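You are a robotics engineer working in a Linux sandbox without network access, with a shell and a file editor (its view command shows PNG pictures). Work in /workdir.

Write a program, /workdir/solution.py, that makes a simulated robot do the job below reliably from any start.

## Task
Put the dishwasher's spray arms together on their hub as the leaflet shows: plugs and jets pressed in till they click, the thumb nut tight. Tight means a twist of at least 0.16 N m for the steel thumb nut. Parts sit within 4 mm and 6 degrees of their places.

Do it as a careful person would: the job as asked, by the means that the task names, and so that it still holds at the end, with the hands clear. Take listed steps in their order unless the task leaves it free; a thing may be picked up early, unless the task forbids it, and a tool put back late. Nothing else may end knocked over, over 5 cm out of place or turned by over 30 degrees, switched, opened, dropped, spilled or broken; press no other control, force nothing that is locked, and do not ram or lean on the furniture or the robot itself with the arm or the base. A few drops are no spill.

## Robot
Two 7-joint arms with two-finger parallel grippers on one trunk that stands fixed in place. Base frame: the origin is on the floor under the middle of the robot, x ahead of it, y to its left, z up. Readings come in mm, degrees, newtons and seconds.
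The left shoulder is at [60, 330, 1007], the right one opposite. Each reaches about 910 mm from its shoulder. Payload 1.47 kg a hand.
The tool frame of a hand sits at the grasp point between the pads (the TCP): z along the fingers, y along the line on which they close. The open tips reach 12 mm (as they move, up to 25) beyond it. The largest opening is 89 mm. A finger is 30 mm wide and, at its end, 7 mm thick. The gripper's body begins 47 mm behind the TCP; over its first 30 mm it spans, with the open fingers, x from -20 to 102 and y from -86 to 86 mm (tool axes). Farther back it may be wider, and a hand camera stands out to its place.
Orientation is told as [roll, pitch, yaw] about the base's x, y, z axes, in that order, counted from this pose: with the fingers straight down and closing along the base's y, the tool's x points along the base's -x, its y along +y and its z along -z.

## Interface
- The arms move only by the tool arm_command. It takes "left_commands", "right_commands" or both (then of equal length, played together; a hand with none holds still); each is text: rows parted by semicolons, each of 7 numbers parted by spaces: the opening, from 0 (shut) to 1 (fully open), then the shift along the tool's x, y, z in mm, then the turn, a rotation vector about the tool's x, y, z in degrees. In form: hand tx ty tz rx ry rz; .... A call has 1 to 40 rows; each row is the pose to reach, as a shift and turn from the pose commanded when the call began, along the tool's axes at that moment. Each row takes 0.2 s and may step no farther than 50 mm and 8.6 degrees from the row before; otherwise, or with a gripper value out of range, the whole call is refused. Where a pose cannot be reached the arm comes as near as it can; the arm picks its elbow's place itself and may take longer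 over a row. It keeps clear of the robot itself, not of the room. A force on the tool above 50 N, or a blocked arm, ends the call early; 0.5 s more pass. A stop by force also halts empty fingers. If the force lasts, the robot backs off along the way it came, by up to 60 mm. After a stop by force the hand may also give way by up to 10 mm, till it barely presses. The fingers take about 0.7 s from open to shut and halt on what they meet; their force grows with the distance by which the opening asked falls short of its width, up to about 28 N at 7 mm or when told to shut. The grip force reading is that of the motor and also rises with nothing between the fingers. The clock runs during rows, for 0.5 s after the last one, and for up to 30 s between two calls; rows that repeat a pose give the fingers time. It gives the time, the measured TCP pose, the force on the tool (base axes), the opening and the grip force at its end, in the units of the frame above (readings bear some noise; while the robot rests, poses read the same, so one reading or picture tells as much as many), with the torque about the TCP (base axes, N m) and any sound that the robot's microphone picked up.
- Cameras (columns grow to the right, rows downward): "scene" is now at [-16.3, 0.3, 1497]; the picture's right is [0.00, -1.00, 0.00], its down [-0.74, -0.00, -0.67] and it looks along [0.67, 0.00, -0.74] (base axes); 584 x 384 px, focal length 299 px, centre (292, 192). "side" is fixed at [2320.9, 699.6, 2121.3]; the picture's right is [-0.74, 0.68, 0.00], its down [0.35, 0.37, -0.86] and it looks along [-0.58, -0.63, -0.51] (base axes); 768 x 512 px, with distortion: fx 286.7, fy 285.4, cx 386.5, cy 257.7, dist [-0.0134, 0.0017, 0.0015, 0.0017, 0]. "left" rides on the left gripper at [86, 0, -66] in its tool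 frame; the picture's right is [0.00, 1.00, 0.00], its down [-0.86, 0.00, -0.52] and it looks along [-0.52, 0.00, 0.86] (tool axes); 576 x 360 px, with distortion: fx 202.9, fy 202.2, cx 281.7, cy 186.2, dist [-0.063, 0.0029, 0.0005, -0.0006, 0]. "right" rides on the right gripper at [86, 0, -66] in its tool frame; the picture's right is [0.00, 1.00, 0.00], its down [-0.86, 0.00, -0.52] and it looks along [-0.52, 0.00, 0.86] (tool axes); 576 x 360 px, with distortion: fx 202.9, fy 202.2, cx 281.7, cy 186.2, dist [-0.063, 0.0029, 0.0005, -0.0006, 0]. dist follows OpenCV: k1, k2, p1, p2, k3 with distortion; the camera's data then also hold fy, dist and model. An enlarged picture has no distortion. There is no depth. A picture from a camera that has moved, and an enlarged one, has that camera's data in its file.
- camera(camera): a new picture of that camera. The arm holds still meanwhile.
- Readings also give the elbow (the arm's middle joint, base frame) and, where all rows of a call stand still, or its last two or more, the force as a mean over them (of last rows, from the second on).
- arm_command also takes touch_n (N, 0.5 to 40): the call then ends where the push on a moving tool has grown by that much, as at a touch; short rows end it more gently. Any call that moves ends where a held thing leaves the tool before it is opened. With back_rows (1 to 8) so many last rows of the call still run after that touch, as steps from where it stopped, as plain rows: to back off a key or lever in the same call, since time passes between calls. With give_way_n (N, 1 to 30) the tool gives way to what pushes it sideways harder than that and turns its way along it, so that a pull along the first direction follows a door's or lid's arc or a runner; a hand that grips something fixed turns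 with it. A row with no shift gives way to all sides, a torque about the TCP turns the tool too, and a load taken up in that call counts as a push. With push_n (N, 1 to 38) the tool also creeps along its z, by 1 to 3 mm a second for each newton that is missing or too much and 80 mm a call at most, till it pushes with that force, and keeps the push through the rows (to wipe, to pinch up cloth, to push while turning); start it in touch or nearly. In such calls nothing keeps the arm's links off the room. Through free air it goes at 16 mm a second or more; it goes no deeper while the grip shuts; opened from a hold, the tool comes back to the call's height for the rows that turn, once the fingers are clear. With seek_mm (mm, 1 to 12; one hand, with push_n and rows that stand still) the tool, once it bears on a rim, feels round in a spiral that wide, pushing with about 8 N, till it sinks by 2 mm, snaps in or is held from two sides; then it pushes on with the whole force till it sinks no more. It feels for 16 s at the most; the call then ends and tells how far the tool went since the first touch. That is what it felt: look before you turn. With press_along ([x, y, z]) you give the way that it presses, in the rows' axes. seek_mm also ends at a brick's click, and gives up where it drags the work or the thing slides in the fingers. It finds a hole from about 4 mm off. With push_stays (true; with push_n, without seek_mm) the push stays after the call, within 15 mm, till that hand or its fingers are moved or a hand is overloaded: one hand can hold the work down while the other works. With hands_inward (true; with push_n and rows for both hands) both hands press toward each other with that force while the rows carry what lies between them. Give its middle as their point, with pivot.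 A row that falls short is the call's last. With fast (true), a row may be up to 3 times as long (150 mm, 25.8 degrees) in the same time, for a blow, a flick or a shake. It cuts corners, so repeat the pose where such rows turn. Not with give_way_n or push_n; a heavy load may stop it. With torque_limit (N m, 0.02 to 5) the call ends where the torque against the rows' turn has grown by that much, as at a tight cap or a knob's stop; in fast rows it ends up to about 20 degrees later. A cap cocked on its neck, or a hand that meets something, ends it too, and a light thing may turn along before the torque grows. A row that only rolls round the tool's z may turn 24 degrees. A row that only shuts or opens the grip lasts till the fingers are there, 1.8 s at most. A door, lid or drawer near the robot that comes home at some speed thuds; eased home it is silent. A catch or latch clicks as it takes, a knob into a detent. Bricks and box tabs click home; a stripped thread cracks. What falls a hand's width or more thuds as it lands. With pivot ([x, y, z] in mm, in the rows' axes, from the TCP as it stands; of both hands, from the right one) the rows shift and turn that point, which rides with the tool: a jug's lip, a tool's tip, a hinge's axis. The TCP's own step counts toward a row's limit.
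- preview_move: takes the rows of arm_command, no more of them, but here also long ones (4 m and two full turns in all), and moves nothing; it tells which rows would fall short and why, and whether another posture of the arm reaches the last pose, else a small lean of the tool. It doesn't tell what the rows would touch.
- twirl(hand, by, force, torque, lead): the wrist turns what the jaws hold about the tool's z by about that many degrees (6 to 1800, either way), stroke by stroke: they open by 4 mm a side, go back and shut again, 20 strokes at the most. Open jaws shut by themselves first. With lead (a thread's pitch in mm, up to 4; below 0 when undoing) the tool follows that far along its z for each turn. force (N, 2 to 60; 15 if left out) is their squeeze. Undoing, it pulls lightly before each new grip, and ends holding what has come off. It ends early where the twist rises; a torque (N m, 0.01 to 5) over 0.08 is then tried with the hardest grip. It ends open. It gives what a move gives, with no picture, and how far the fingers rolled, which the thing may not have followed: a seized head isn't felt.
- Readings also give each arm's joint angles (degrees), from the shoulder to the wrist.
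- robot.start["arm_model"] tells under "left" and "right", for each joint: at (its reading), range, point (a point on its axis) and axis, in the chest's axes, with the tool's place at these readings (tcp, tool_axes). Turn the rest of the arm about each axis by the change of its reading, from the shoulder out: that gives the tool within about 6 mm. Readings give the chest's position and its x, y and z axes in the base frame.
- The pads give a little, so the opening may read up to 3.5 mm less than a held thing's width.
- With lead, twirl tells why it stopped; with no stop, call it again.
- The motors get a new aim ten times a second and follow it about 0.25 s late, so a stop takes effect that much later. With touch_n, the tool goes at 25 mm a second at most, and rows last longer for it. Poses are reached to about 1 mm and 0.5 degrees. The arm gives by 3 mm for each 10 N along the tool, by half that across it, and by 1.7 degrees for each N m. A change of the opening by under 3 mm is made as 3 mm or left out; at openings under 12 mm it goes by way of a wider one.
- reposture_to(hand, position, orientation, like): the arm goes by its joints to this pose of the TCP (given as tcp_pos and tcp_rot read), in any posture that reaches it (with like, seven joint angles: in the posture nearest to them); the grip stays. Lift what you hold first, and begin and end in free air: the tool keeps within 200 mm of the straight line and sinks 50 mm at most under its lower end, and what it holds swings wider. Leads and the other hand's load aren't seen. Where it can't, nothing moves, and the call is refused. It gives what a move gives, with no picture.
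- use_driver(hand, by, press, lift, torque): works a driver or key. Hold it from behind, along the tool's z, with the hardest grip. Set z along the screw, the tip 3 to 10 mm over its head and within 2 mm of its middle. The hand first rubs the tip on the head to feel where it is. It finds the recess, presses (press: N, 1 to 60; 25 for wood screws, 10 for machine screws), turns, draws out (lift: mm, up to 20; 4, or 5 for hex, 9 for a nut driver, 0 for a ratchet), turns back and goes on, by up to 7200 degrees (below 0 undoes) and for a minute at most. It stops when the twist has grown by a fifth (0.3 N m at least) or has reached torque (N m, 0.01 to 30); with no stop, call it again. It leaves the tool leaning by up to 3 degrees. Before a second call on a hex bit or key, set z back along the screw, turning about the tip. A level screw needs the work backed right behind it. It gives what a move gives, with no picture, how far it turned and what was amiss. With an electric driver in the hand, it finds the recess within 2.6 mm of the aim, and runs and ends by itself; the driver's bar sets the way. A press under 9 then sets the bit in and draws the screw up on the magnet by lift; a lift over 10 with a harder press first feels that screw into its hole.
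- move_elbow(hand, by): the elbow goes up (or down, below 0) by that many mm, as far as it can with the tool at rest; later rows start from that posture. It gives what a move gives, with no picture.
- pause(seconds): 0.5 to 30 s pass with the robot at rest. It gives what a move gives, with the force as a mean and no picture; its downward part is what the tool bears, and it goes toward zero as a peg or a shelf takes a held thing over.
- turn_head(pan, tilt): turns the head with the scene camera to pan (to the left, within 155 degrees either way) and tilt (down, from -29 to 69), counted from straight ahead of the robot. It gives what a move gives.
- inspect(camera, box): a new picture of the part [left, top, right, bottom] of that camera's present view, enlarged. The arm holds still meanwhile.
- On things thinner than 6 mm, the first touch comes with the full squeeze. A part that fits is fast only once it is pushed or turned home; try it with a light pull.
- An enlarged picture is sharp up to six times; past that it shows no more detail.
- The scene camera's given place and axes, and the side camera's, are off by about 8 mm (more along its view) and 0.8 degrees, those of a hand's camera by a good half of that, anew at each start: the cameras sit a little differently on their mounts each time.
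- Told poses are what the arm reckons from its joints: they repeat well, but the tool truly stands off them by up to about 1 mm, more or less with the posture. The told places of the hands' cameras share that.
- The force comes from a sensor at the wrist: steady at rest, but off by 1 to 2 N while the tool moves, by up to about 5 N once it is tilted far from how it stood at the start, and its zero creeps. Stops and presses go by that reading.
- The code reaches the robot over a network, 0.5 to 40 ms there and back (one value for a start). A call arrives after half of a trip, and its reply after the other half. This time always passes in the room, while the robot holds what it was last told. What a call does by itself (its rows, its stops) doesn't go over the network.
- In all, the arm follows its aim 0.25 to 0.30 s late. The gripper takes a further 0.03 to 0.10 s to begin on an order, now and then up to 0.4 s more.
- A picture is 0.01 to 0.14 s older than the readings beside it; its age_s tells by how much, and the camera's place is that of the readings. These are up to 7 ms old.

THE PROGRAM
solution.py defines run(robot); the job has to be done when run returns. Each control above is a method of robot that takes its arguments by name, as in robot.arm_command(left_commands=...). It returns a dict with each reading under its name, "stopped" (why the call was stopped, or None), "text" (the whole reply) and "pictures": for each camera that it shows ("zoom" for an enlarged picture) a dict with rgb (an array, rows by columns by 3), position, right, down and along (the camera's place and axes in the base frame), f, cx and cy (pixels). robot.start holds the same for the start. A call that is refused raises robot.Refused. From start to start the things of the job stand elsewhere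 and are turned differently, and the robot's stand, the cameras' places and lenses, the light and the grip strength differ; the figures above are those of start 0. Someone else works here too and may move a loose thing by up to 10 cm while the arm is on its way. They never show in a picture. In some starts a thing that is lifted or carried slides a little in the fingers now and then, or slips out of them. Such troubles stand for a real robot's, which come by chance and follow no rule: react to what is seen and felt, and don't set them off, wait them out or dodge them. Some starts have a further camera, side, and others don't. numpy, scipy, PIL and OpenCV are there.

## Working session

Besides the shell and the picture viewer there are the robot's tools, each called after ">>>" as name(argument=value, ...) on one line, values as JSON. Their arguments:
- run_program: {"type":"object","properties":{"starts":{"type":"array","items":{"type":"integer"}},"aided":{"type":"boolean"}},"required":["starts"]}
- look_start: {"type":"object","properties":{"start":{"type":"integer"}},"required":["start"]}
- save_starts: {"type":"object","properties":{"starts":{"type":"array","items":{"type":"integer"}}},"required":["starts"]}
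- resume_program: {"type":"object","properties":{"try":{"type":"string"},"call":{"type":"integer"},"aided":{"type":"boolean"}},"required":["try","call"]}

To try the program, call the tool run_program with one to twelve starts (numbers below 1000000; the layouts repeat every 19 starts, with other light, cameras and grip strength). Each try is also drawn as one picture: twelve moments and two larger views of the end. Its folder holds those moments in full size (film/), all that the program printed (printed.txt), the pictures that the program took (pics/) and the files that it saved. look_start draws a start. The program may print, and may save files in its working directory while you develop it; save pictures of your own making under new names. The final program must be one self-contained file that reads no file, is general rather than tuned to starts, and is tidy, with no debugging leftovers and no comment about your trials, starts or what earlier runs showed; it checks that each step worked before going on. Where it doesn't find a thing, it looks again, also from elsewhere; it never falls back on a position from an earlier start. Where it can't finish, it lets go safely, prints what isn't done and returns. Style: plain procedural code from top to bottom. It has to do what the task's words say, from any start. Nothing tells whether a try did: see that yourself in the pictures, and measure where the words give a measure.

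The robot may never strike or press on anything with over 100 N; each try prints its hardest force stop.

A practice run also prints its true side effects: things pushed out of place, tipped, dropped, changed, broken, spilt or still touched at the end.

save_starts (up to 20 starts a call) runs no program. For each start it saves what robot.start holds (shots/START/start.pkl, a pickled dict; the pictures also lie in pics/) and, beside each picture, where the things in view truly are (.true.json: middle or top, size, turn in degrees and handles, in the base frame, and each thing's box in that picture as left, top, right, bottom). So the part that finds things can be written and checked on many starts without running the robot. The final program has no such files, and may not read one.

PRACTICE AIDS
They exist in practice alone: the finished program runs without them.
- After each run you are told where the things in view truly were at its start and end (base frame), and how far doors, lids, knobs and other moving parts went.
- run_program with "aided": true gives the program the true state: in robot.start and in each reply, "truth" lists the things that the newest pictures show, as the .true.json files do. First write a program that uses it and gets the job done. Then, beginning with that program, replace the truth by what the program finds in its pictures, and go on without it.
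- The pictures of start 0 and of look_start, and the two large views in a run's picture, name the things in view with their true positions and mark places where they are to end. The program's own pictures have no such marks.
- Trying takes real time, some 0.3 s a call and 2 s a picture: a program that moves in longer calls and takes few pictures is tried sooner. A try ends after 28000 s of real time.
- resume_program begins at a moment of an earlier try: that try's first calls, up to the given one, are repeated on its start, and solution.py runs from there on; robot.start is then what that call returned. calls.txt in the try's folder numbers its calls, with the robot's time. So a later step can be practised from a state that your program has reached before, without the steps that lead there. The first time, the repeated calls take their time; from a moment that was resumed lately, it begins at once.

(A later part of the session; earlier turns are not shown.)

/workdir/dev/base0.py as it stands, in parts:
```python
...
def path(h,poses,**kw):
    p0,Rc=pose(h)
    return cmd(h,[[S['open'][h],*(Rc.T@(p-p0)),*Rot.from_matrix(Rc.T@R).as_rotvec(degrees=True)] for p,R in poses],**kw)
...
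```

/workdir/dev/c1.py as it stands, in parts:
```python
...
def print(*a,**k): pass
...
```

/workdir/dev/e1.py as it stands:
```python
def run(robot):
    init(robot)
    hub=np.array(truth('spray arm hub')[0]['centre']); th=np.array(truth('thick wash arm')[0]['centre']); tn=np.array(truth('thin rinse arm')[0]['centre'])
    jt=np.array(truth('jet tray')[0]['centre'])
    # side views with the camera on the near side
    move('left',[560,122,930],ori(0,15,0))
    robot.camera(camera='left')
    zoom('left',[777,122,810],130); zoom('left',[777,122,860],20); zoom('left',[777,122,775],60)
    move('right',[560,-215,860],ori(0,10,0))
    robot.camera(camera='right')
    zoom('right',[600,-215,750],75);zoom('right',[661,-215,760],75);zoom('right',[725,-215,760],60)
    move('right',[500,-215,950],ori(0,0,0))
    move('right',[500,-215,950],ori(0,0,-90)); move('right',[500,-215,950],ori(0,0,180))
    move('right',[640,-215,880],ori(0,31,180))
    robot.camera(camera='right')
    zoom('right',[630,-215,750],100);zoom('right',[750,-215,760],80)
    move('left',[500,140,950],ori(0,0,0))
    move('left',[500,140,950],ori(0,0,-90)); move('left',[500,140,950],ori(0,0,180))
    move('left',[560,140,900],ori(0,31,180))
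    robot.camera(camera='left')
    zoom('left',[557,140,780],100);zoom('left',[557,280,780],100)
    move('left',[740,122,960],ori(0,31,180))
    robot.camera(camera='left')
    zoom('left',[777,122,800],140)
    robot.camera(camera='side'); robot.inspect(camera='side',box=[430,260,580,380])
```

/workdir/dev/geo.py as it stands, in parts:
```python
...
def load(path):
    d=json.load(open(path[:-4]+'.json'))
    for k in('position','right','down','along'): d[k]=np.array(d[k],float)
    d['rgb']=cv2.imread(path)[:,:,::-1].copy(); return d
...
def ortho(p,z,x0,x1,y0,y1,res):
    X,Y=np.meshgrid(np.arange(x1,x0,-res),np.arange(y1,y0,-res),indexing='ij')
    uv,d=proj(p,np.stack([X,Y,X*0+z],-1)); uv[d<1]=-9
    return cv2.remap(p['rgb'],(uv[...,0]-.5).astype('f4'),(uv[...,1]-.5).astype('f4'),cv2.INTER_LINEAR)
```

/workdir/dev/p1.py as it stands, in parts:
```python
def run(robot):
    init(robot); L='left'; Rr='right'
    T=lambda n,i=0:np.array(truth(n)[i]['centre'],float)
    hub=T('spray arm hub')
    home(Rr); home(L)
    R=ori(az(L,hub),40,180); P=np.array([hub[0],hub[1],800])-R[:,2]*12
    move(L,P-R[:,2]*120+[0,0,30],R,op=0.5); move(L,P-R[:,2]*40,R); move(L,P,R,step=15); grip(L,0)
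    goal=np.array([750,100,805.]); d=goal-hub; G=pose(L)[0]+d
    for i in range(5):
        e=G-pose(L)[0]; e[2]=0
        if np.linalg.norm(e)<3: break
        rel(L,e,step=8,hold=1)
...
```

View /tmp/a.png

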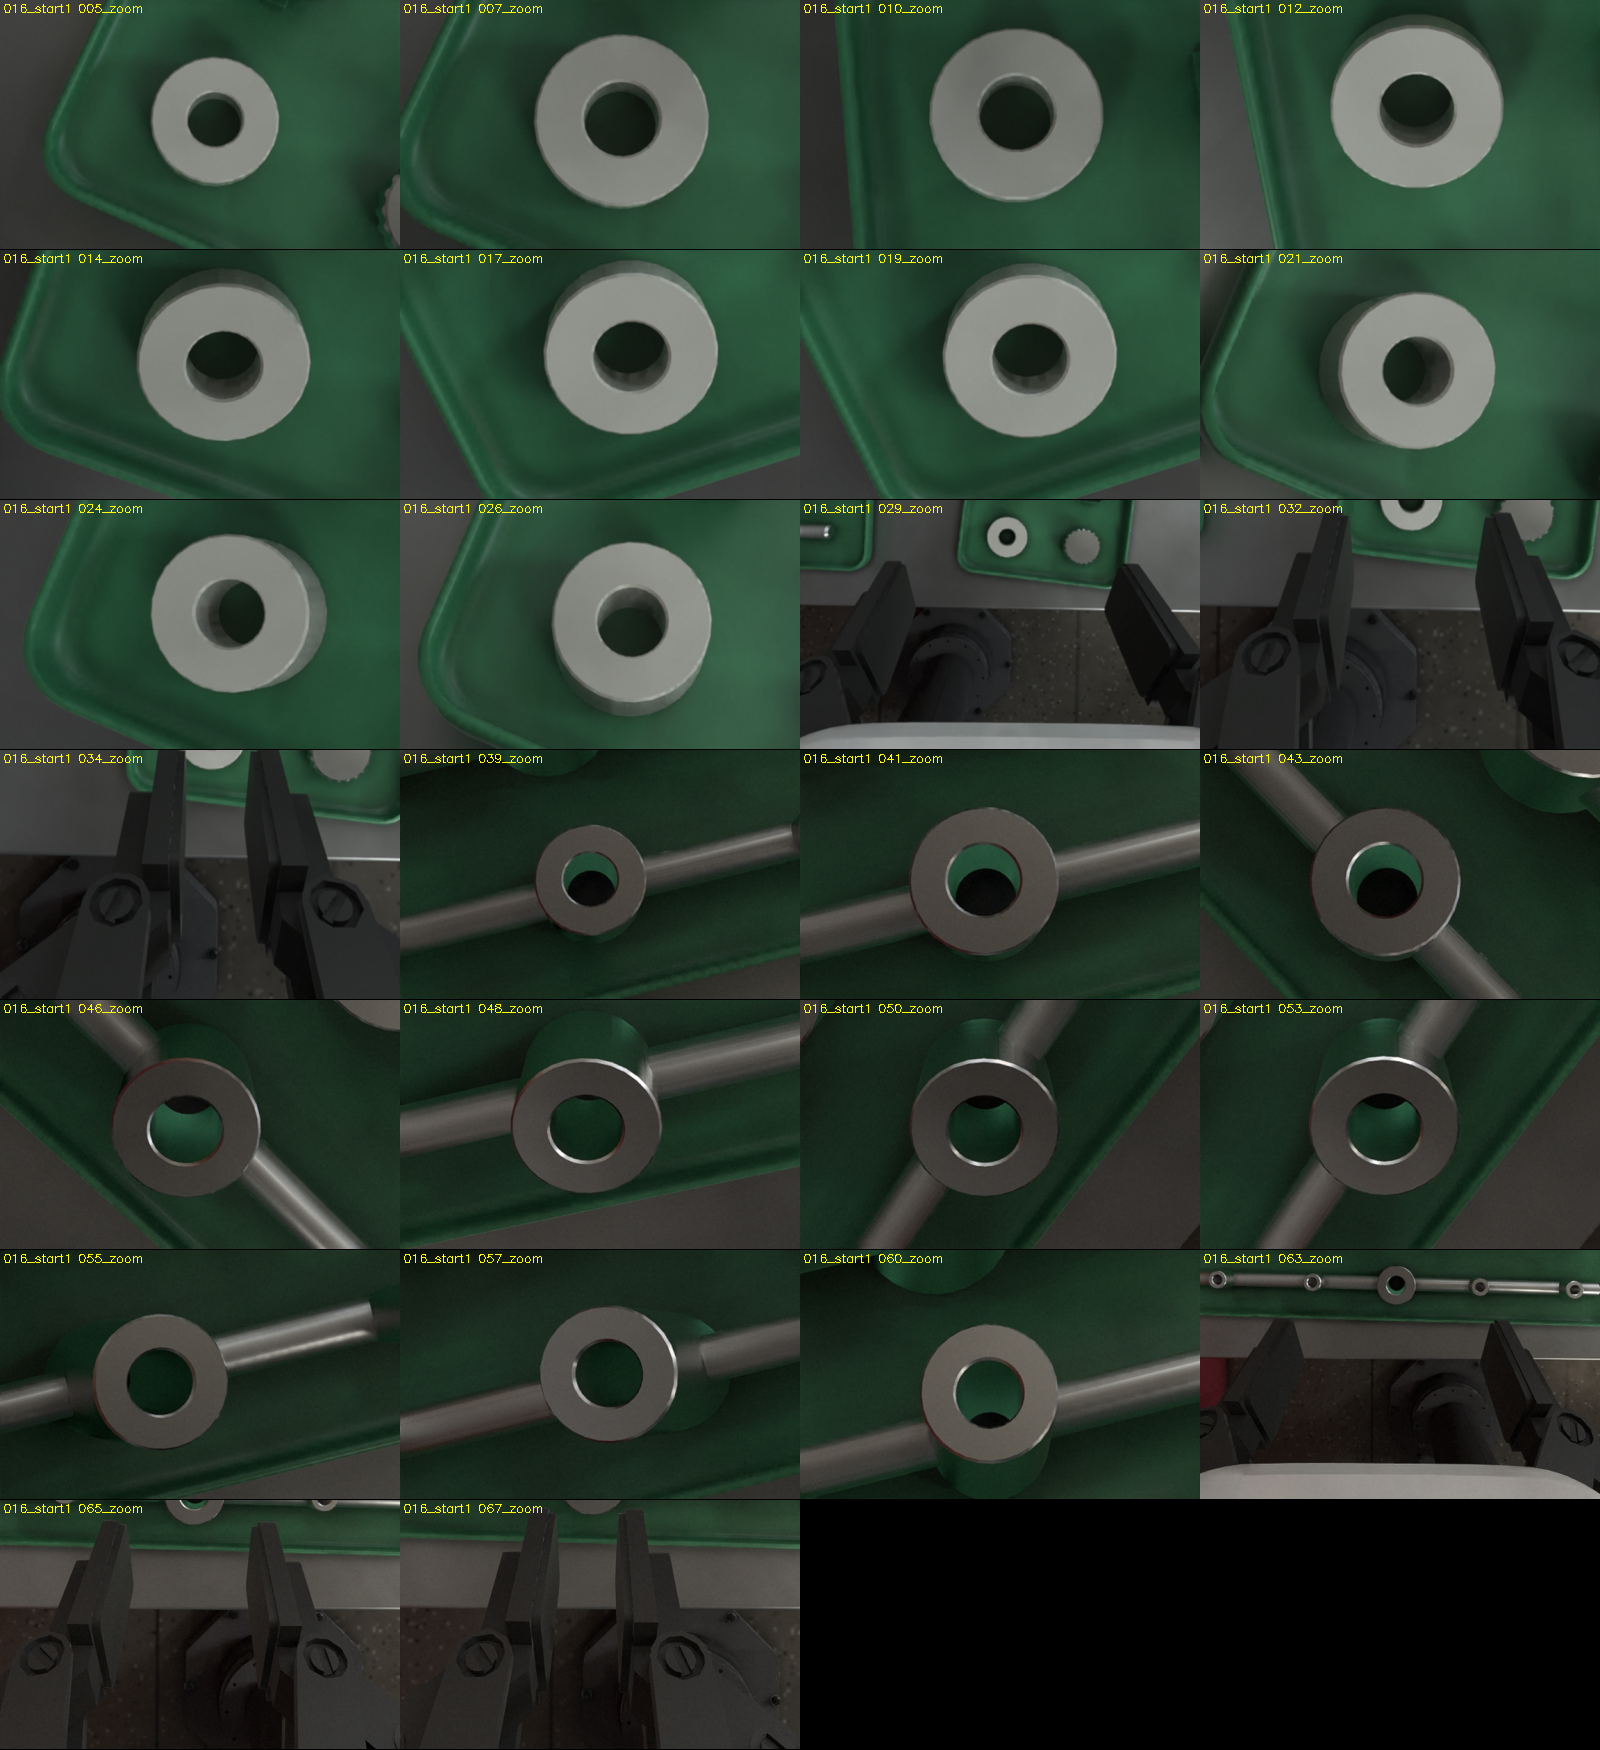

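```bash
cd /workdir; cat > dev/cal1.py <<'E'
import pickle,sys,numpy as np,cv2
from scipy.optimize import least_squares
from scipy.spatial.transform import Rotation as Rot
from scipy.ndimage import map_coordinates
def proj(p,P):
    d=np.asarray(P,float)-p['position']; z=d@p['along']
    return np.stack([p['cx']+p['f']*(d@p['right'])/z,p['cy']+p['f']*(d@p['down'])/z],-1)
def edges(img,uv,n,span):
    s=np.arange(-span,span+.01,.5)
    q=uv[:,None]+n[:,None]*s[None,:,None]
    prof=np.stack([map_coordinates(img[...,c],[q[...,1]-.5,q[...,0]-.5],order=1,mode='nearest') for c in range(3)],-1)
    g=np.linalg.norm(prof[:,2:]-prof[:,:-2],axis=-1); s=s[1:-1]
    return s,g
def ring(C,r,n=72):
    a=np.linspace(0,2*np.pi,n,endpoint=False); return C+r*np.c_[np.cos(a),np.sin(a),0*a]
def normals(uv):
    t=np.roll(uv,-1,0)-np.roll(uv,1,0); t/=np.linalg.norm(t,axis=1)[:,None]; return np.c_[t[:,1],-t[:,0]]
def fit(pic,C,radii):
    img=cv2.GaussianBlur(pic['rgb'].astype('f4'),(0,0),1.0)
    # coarse
    gx=cv2.Sobel(img,-1,1,0);gy=cv2.Sobel(img,-1,0,1)
    best=(-1,)
    uvs=[proj(pic,ring(C,r,36)) for r in radii]; uv=np.vstack(uvs); n=np.vstack([normals(x) for x in uvs])
    for dx in range(-70,71,2):
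        for dy in range(-70,71,2):
            i=np.clip((uv[:,1]+dy).astype(int),0,359); j=np.clip((uv[:,0]+dx).astype(int),0,575)
            sc=np.sqrt(np.linalg.norm(gx[i,j]*n[:,:1]+gy[i,j]*n[:,1:],axis=1)).sum()
            if sc>best[0]: best=(sc,dx,dy)
    z=(C-pic['position'])@pic['along']; C=C+(np.array(pic['right'])*best[1]+np.array(pic['down'])*best[2])*z/pic['f']
    for span in (6,4,3,2.5):
        uvs=[proj(pic,ring(C,r)) for r in radii]; uv=np.vstack(uvs); n=np.vstack([normals(x) for x in uvs])
        s,g=edges(img,uv,n,span); w=g**4+1e-9; d=(w*s).sum(1)/w.sum(1); q=uv+n*d[:,None]
        f=lambda c:((np.vstack([proj(pic,ring(c,r)) for r in radii])-q)*n).sum(1)
        o=least_squares(f,C,loss='soft_l1',f_scale=.5); C=o.x
    return C,np.std(o.fun),q
for st in (1,4):
    D=pickle.load(open(f'runs/016_start{st}/cal.pkl','rb'))
    for h,radii in (('right',(19.8,8.8)),('left',(17.7,9.0))):
        obs=[]
        for d in D:
            if d['h']==h and d['kind']=='ring':
                pic=d['pic']
                for k in('position','right','down','along'): pic[k]=np.array(pic[k],float)
                C,sd,q=fit(pic,d['C'],radii); p,R=d['pose']; obs.append((p,R,pic['position'],C)); C0=d['C']
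                print(h,np.round(C-C0,1),round(sd,2),np.round(R.T@(pic['position']-p),2))
        for wr in (0.01,0.3):
          def res(x):
            r=[]
            for p,R,c,C in obs:
                v=R.T@(C-c); v2=Rot.from_rotvec(x[6:9]*np.pi/180).apply(v)*(1+x[9]/100)+x[3:6]
                e=c+R@v2-x[:3]; e=R.T@e; u=v/np.linalg.norm(v); r.append(e-u*(e@u)*(1-wr))
            return np.r_[np.ravel(r)/.5,x[3:6]/4,x[6:9]/.45,x[9]/2]
          o=least_squares(res,np.r_[C0,np.zeros(7)]); cov=np.linalg.inv(o.jac.T@o.jac)
          print(st,h,'P-true',np.round(o.x[:3]-C0,1),'dt',np.round(o.x[3:6],1),'dr',np.round(o.x[6:],2),'rms',np.round(o.fun[:30].std()*.5*1.22,2),'sd',np.round(np.sqrt(np.diag(cov)),2))
E
python3 dev/cal1.py
```

```text
right [ 3.4 -4.5 -1.8] 0.52 [ 85.79   0.64 -64.87]Traceback (most recent call last):
  File "/workdir/dev/cal1.py", line 44, in <module>
    C,sd,q=fit(pic,d['C'],radii); p,R=d['pose']; obs.append((p,R,pic['position'],C)); C0=d['C']
           ~~~^^^^^^^^^^^^^^^^^^
  File "/workdir/dev/cal1.py", line 27, in fit
    sc=np.sqrt(np.linalg.norm(gx[i,j]*n[:,:1]+gy[i,j]*n[:,1:],axis=1)).sum()
                              ~~^^^^^
IndexError: index 358 is out of bounds for axis 0 with size 358
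```

```bash
cd /workdir; sed -i 's/,0,359); j/,0,img.shape[0]-1); j/; s/,0,575)$/,0,img.shape[1]-1)/' dev/cal1.py; python3 dev/cal1.py
```

```text
right [ 3.4 -4.5 -1.8] 0.52 [ 85.79   0.64 -64.87]
right [ 3.2 -4.2 -1.2] 0.8 [ 85.77   0.17 -64.99]
right [ 4.1  1.8 -1. ] 0.74 [ 85.38   0.32 -65.3 ]
right [ 4.   0.8 -4.7] 0.82 [ 86.06   0.26 -65.15]
right [ 3.3 -5.1 -4.5] 0.76 [ 86.57   0.13 -64.78]
right [-0.  -7.6 -3.6] 0.69 [ 86.2   -0.18 -64.88]
right [ 0.  -7.7 -3.8] 0.65 [ 86.56  -0.33 -64.57]
right [ 2.9 -6.5 -2.9] 0.77 [ 86.01   0.13 -64.89]
right [ 5.1 -4.7 -1.6] 0.67 [ 8.564e+01  3.000e-02 -6.496e+01]
right [ 4.1 -6.3 -1.9] 0.68 [ 8.594e+01 -6.000e-02 -6.516e+01]
1 right P-true [-1.6 -1.4 -2.6] dt [-4.4 -4.2 -1.4] dr [ 0.48  0.1  -0.49  0.07] rms 0.3 sd [0.31 0.33 0.77 0.84 0.75 1.08 0.2  0.27 0.17 1.94]
1 right P-true [-1.6 -1.5 -2.6] dt [-4.4 -4.4 -1.4] dr [ 0.42  0.08 -0.52 -0.35] rms 0.34 sd [0.3  0.33 0.77 0.82 0.72 1.06 0.19 0.27 0.17 0.39]
left [ 2.1  3.3 -7.6] 0.6 [ 86.79   0.11 -66.67]
left [ 1.6  2.9 -7.6] 0.72 [ 86.7    0.44 -66.62]
left [-2.2  2.5 -7.2] 0.76 [ 86.85   0.12 -66.78]
left [-4.6  0.1 -6. ] 0.87 [ 8.625e+01  3.000e-02 -6.686e+01]
left [-2.   4.2 -5.5] 0.91 [ 86.91   0.15 -66.62]
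left [ 1.6  4.7 -6.4] 0.93 [ 8.682e+01 -4.000e-02 -6.667e+01]
left [ 1.7  4.5 -6.2] 0.93 [ 86.65   0.18 -66.9 ]
left [-0.4  3.5 -7.8] 0.81 [ 86.83   0.47 -66.67]
left [ 1.7  2.9 -6.1] 0.93 [ 86.97   0.13 -66.68]
left [ 0.5  2.6 -7.4] 0.69 [ 86.68   0.15 -66.49]
1 left P-true [ 0.4 -0.4 -0.1] dt [ 4.6  3.3 -5.1] dr [ 0.13 -0.15 -0.52  0.05] rms 0.11 sd [0.31 0.34 0.78 0.87 0.77 1.13 0.2  0.28 0.17 1.94]
1 left P-true [ 0.4 -0.4 -0.1] dt [ 4.6  3.2 -5.1] dr [ 0.1  -0.13 -0.54 -0.17] rms 0.15 sd [0.3  0.34 0.77 0.84 0.75 1.11 0.19 0.27 0.17 0.38]
right [-0.6 -1.9 -3.8] 0.65 [ 84.82   0.19 -65.11]
right [-0.3 -2.6 -4. ] 0.82 [ 85.07   0.46 -64.9 ]
right [ 1.9 -2.6 -4.2] 0.83 [ 84.83  -0.16 -64.95]
right [ 1.9 -4.4 -4.2] 0.9 [ 8.546e+01  7.000e-02 -6.476e+01]
right [-1.4 -3.2 -3.6] 0.81 [ 85.81   0.61 -64.32]
right [-2.2 -1.5 -3.1] 0.77 [ 86.37   0.91 -64.33]
right [-2.1 -1.  -3.4] 0.78 [ 86.21   0.18 -64.26]
right [-0.7 -1.9 -4.5] 0.76 [ 85.27   0.49 -64.8 ]
right [-1.  -2.3 -3.7] 0.73 [ 85.14   0.09 -64.53]
right [-1.3 -2.4 -3.7] 0.76 [ 85.27   0.46 -64.51]
4 right P-true [ 1.1 -0.8 -1.7] dt [ 3.3 -1.9 -1.1] dr [-0.4   0.04 -0.08  0.04] rms 0.14 sd [0.33 0.34 0.76 0.86 0.77 1.11 0.2  0.28 0.17 1.94]
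4 right P-true [ 1.1 -0.8 -1.7] dt [ 3.4 -1.8 -1.1] dr [-0.38  0.02 -0.07  0.16] rms 0.19 sd [0.33 0.34 0.76 0.83 0.74 1.09 0.19 0.27 0.17 0.39]
left [-0.8  4.   6.8] 0.53 [ 8.684e+01  4.000e-02 -6.676e+01]
left [-0.8  3.6  7.9] 0.83 [ 87.04  -0.15 -67.3 ]
left [-4.8  0.8  8.1] 0.83 [ 86.6   -0.   -67.14]
left [-2.7  3.2  7.6] 0.91 [ 86.33   0.17 -66.94]
left [3.2 3.4 7.9] 0.97 [ 86.19   0.34 -67.3 ]
left [5.  0.2 7.3] 1.02 [ 86.57   0.51 -66.94]
left [5.  0.5 7.8] 0.98 [ 86.39   0.63 -67.  ]
left [-0.   3.9  5.7] 1.11 [ 8.636e+01  7.000e-02 -6.710e+01]
left [ 0.1  4.1 10. ] 1.06 [ 8.673e+01  2.000e-02 -6.695e+01]
left [0.6 4.7 6.8] 1.06 [ 86.65   0.26 -67.26]
4 left P-true [-0.1 -1.   1.9] dt [-3.1  3.2  5.1] dr [-0.51  0.07 -0.2   0.05] rms 0.31 sd [0.29 0.33 0.79 0.81 0.71 1.09 0.2  0.27 0.17 1.94]
4 left P-true [-0.  -1.   1.9] dt [-3.2  3.   5.1] dr [-0.56  0.11 -0.23 -0.1 ] rms 0.33 sd [0.29 0.33 0.78 0.78 0.69 1.07 0.19 0.27 0.17 0.4 ]
```

```bash
cd /workdir; cat > /tmp/o.py <<'E'
import sys; sys.path.insert(0,'dev')
from geo import *
import glob
ims=[]
for s in range(19):
    f=glob.glob(f'shots/{s}/pics/*scene.png')[0]; p=load(f); T={t['name']:t for t in json.load(open(f[:-4]+'.true.json'))['things']}
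    im=ortho(p,742,430,1100,-500,600,3.0).copy()
    for x in range(500,1100,100): cv2.line(im,(0,int((1100-x)/3)),(8,int((1100-x)/3)),(255,255,0),1)
    cv2.line(im,(0,int(200/3)),(400,int(200/3)),(0,255,255),1); cv2.line(im,(200,0),(200,300),(0,255,255),1)
    cv2.putText(im,str(s),(10,20),0,.6,(255,255,0),2); ims.append(im[:,:,::-1])
    g=lambda n:(T[n]['centre'][:2],T[n]['yaw']) if n in T else None
    print(s,g('spray arm hub'),g('spray arm tray'),g('jet tray'))
ims.append(ims[0]*0)
cv2.imwrite('/tmp/a.png',np.vstack([np.hstack(ims[i:i+4]) for i in range(0,20,4)]))
E
python3 /tmp/o.py
```

```text
0 ([777.0, 122.0], -91.0) ([558.0, 142.0], -91.0) ([695.0, -217.0], -91.0)
1 ([763.0, 133.0], -91.0) ([581.0, 192.0], -91.0) ([629.0, -235.0], -96.0)
2 ([770.0, 124.0], -95.0) ([572.0, 227.0], -92.0) ([650.0, -203.0], -75.0)
3 ([761.0, 236.0], -90.0) ([572.0, 274.0], -88.0) None
4 ([765.0, 196.0], -99.0) ([563.0, 300.0], -91.0) ([620.0, -97.0], -92.0)
5 ([768.0, 110.0], -97.0) ([572.0, 213.0], -93.0) ([690.0, -222.0], -90.0)
6 ([759.0, 129.0], -87.0) ([569.0, 242.0], -92.0) ([645.0, -146.0], -94.0)
7 ([758.0, 145.0], -91.0) ([572.0, 163.0], -89.0) ([687.0, -220.0], -93.0)
8 ([768.0, 130.0], -92.0) ([573.0, 183.0], -86.0) ([636.0, -194.0], -77.0)
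9 ([776.0, 40.0], -94.0) ([577.0, 78.0], -86.0) ([627.0, -313.0], -80.0)
10 ([774.0, 89.0], -83.0) ([573.0, 104.0], -90.0) ([656.0, -289.0], -66.0)
11 ([773.0, 129.0], -94.0) ([571.0, 158.0], -90.0) ([664.0, -234.0], -100.0)
12 ([771.0, 193.0], -99.0) ([568.0, 226.0], -93.0) ([668.0, -210.0], -74.0)
13 ([765.0, 189.0], -93.0) ([565.0, 198.0], -88.0) ([687.0, -237.0], -96.0)
14 ([755.0, 61.0], -92.0) ([561.0, 143.0], -91.0) ([640.0, -236.0], -84.0)
15 ([764.0, 112.0], -95.0) ([568.0, 233.0], -87.0) ([692.0, -180.0], -89.0)
16 ([765.0, 197.0], -94.0) ([572.0, 161.0], -90.0) ([675.0, -238.0], -90.0)
17 ([763.0, 179.0], -94.0) ([567.0, 185.0], -93.0) ([646.0, -219.0], -89.0)
18 ([768.0, 185.0], -98.0) ([566.0, 191.0], -93.0) None
```

View /tmp/a.png

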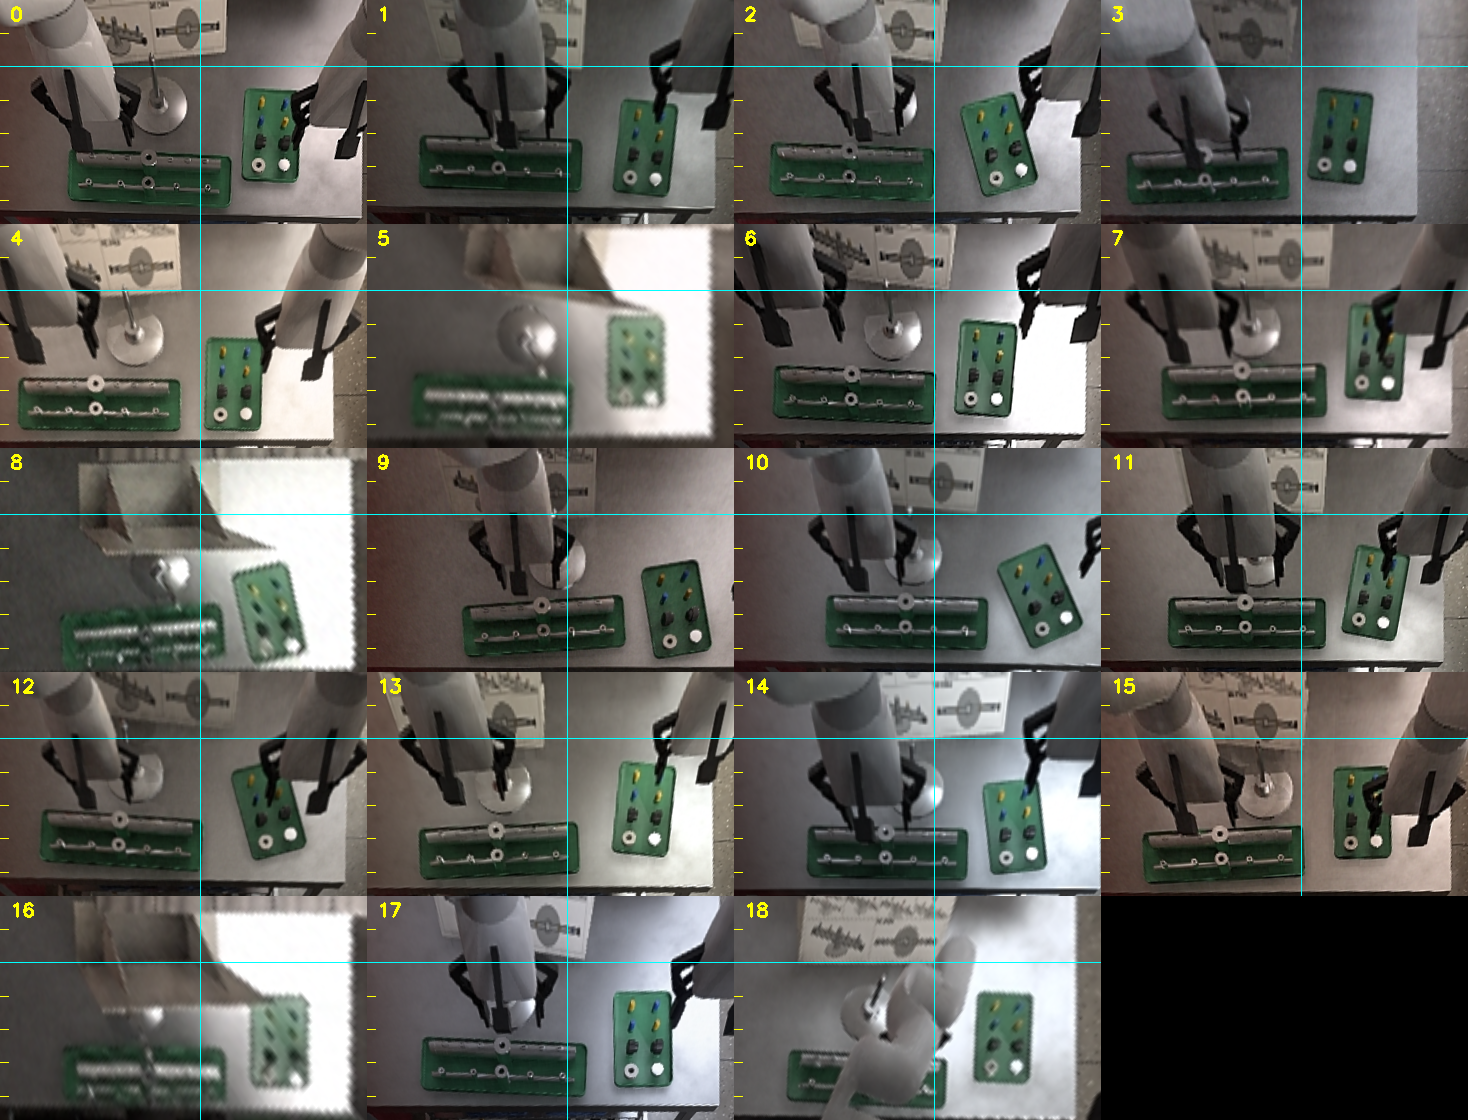

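```bash
cd /workdir; cat runs/015_start3/printed.txt | cut -c1-220 | tail -22; python3 - <<'E'
import pickle
d=pickle.load(open('/workdir/shots/1/start.pkl','rb')); print(d.keys()); print(d['text'][:1500]); print({k:(v if k!='rgb' else v.shape) for k,v in d['pictures']['right'].items()}); print([j['range'] for j in d['arm_model']['right']['joints']] if 'joints' in d['arm_model']['right'] else d['arm_model']['right'].keys())
E
```

```text
t=228.9 r p=739 96.4 927 r=0.1 40 -117.3 F=0.5 -0.3 0 T=-0.03 0.06 0.07 w=34.1 g=28.0 stops so far: 1
t=229.8 r p=739.6 94.5 914.5 r=0.1 40 -117.8 F=0.4 -0.2 -0.4 T=-0.02 0.07 0.07 w=34.1 g=28.1 stops so far: 1
t=230.6 r p=739.8 95.8 907.7 r=0.1 40 -117.8 F=0.4 -0.2 -0.1 T=-0.05 0.06 0.06 w=34.1 g=28.2 stops so far: 1
t=231.3 r p=739.8 94.7 903.4 r=0.1 39.9 -117.8 F=0.3 -0.1 -0.2 T=-0.06 0.05 0.06 w=34.1 g=27.9 stops so far: 1
    steel thumb nut [742.0, 100.0, 881.0] 36.0 0 [872.0, 890.0]
t=232.8 r p=739.8 95.3 899.8 r=0.1 40 -117.8 F=0.5 0.1 1.2 T=-0.02 0.09 0.06 w=34.1 g=28.3 stops so far: 1 | stopped in row 5 (right hand): the force on the tool changed by as much as was asked; the commanded pose now l
    steel thumb nut [743.0, 100.0, 878.0] 36.0 0 [869.0, 886.0]
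t=235.4 r p=737.3 99.5 899.6 r=-0.3 39.9 -177.9 F=-1 -0.8 3.8 T=0 0.06 0.04 w=34.1 g=27.6 stops so far: 1
    steel thumb nut [743.0, 100.0, 877.0] -24.0 0 [869.0, 886.0]
t=236.8 r p=737.2 99.5 899.4 r=-0.3 39.9 -177.9 F=0.5 -0.2 0.6 T=0.03 0.1 0.03 w=43.9 g=0.0 stops so far: 1
t=238.9 r p=740.7 95 896.3 r=-0.5 39.7 -118 F=0.4 -0.1 0.2 T=-0.02 0.03 0.04 w=43.9 g=0.1 stops so far: 1
t=240.3 r p=740.4 95.4 896.2 r=-0.6 39.8 -118.1 F=0.5 0 0.6 T=-0.05 0.06 0.06 w=33.5 g=27.6 stops so far: 1
t=242.9 r p=737.3 99.4 895.9 r=-0.5 40.2 -177.8 F=0.7 0.9 4 T=-0.1 0.03 0.03 w=33.5 g=27.9 stops so far: 1
    steel thumb nut [743.0, 100.0, 877.0] -83.0 0 [868.0, 886.0]
t=243.8 r p=736.9 98.7 890.5 r=-0.4 39.9 -177.8 F=0.4 0 0.5 T=0.01 0.07 0 w=43.9 g=0.1 stops so far: 1
t=245.9 r p=739.7 95.5 890.9 r=-0.1 39.8 -117.9 F=0.4 0.1 0.7 T=-0.06 0.06 0.05 w=43.9 g=0.0 stops so far: 1
t=247.4 r p=740 95.3 891 r=-0.1 39.8 -117.9 F=0.4 -0.1 0.5 T=-0.03 0.08 0.05 w=33.5 g=27.4 stops so far: 1
t=249.9 r p=737.3 99.5 890.9 r=-0.5 39.9 -178 F=-2.1 -0.1 5.1 T=-0.08 0.06 0.04 w=33.5 g=27.5 stops so far: 1
    steel thumb nut [743.0, 100.0, 877.0] -143.0 0 [868.0, 886.0]
t=251.3 r p=737.3 99.4 890.8 r=-0.4 39.9 -178 F=0.6 0 0.7 T=0 0.12 0 w=43.9 g=0.1 stops so far: 1
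t=253.4 r p=740.4 95.1 885.9 r=-0.7 39.5 -118 F=0.3 0.3 0.5 T=-0.07 0.03 0.02 w=43.9 g=0.0 stops so far: 1
t=255.0 r p=739.9 94.3 887.7 r=-0.8 39.6 -118 F=-4.3 -3.7 3.1 T=-0.07 0.08 0.06 w=34.1 g=27.9 stops so far: 1
dict_keys(['stopped', 'text', 'time_s', 'left_tcp_pos', 'left_tcp_rot', 'left_ft_force', 'left_torque', 'left_gripper_width', 'left_gripper_force', 'left_joint angles', 'left_elbow', 'right_tcp_pos', 'right_tcp_rot', 'right_ft_force', 'right_torque', 'right_gripper_width', 'right_gripper_force', 'right_joint angles', 'right_elbow', 'chest position', 'chest axes', 'head pan, tilt', 'pictures', 'arm_model'])
time_s: 0.0
left_tcp_pos: [383.9, 77.9, 1088.8]
left_tcp_rot: [0.0, 0.0, 0.0]
left_ft_force: [0.0, 0.0, 0.0]
left_torque: [0.0, 0.0, 0.0]
left_gripper_width: 88.9
left_gripper_force: 0.1
left_joint angles: [46.8, -13.3, -7.8, 110.8, -1.8, 82.4, -140.5]
left_elbow: [53.9, 347.0, 1304.1]
right_tcp_pos: [415.3, -204.5, 1083.3]
right_tcp_rot: [-0.2, -0.1, -0.1]
right_ft_force: [0.0, 0.0, 0.0]
right_torque: [0.0, 0.0, 0.0]
right_gripper_width: 88.9
right_gripper_force: 0.1
right_joint angles: [80.0, -31.4, -45.2, 116.5, -21.9, 87.1, -139.4]
right_elbow: [75.9, -455.9, 1276.2]
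chest position: [-0.0, -0.1, 1006.9]
chest axes: [[1.0, 0.0, 0.0], [0.0, 1.0, 0.0], [0.0, 0.0, 1.0]]
head pan, tilt: [-2.2, 36.0]
{'position': array([ 329.1, -204.2, 1148. ]), 'right': array([ 0.0014,  1.    , -0.0043]), 'down': array([0.8554, 0.001 , 0.5179]), 'along': array([ 0.5179, -0.0044, -0.8554]), 'f': 202.9, 'cx': 281.7, 'cy': 186.2, 'fy': 202.2, 'dist': array([-0.063 ,  0.0029,  0.0005, -0.0006,  0.    ]), 'model': 'radial', 'age_s': 0.03, 'rgb': (360, 576, 3)}
dict_keys(['at', 'range', 'point', 'axis', 'slides', 'tcp', 'tool_axes'])
```

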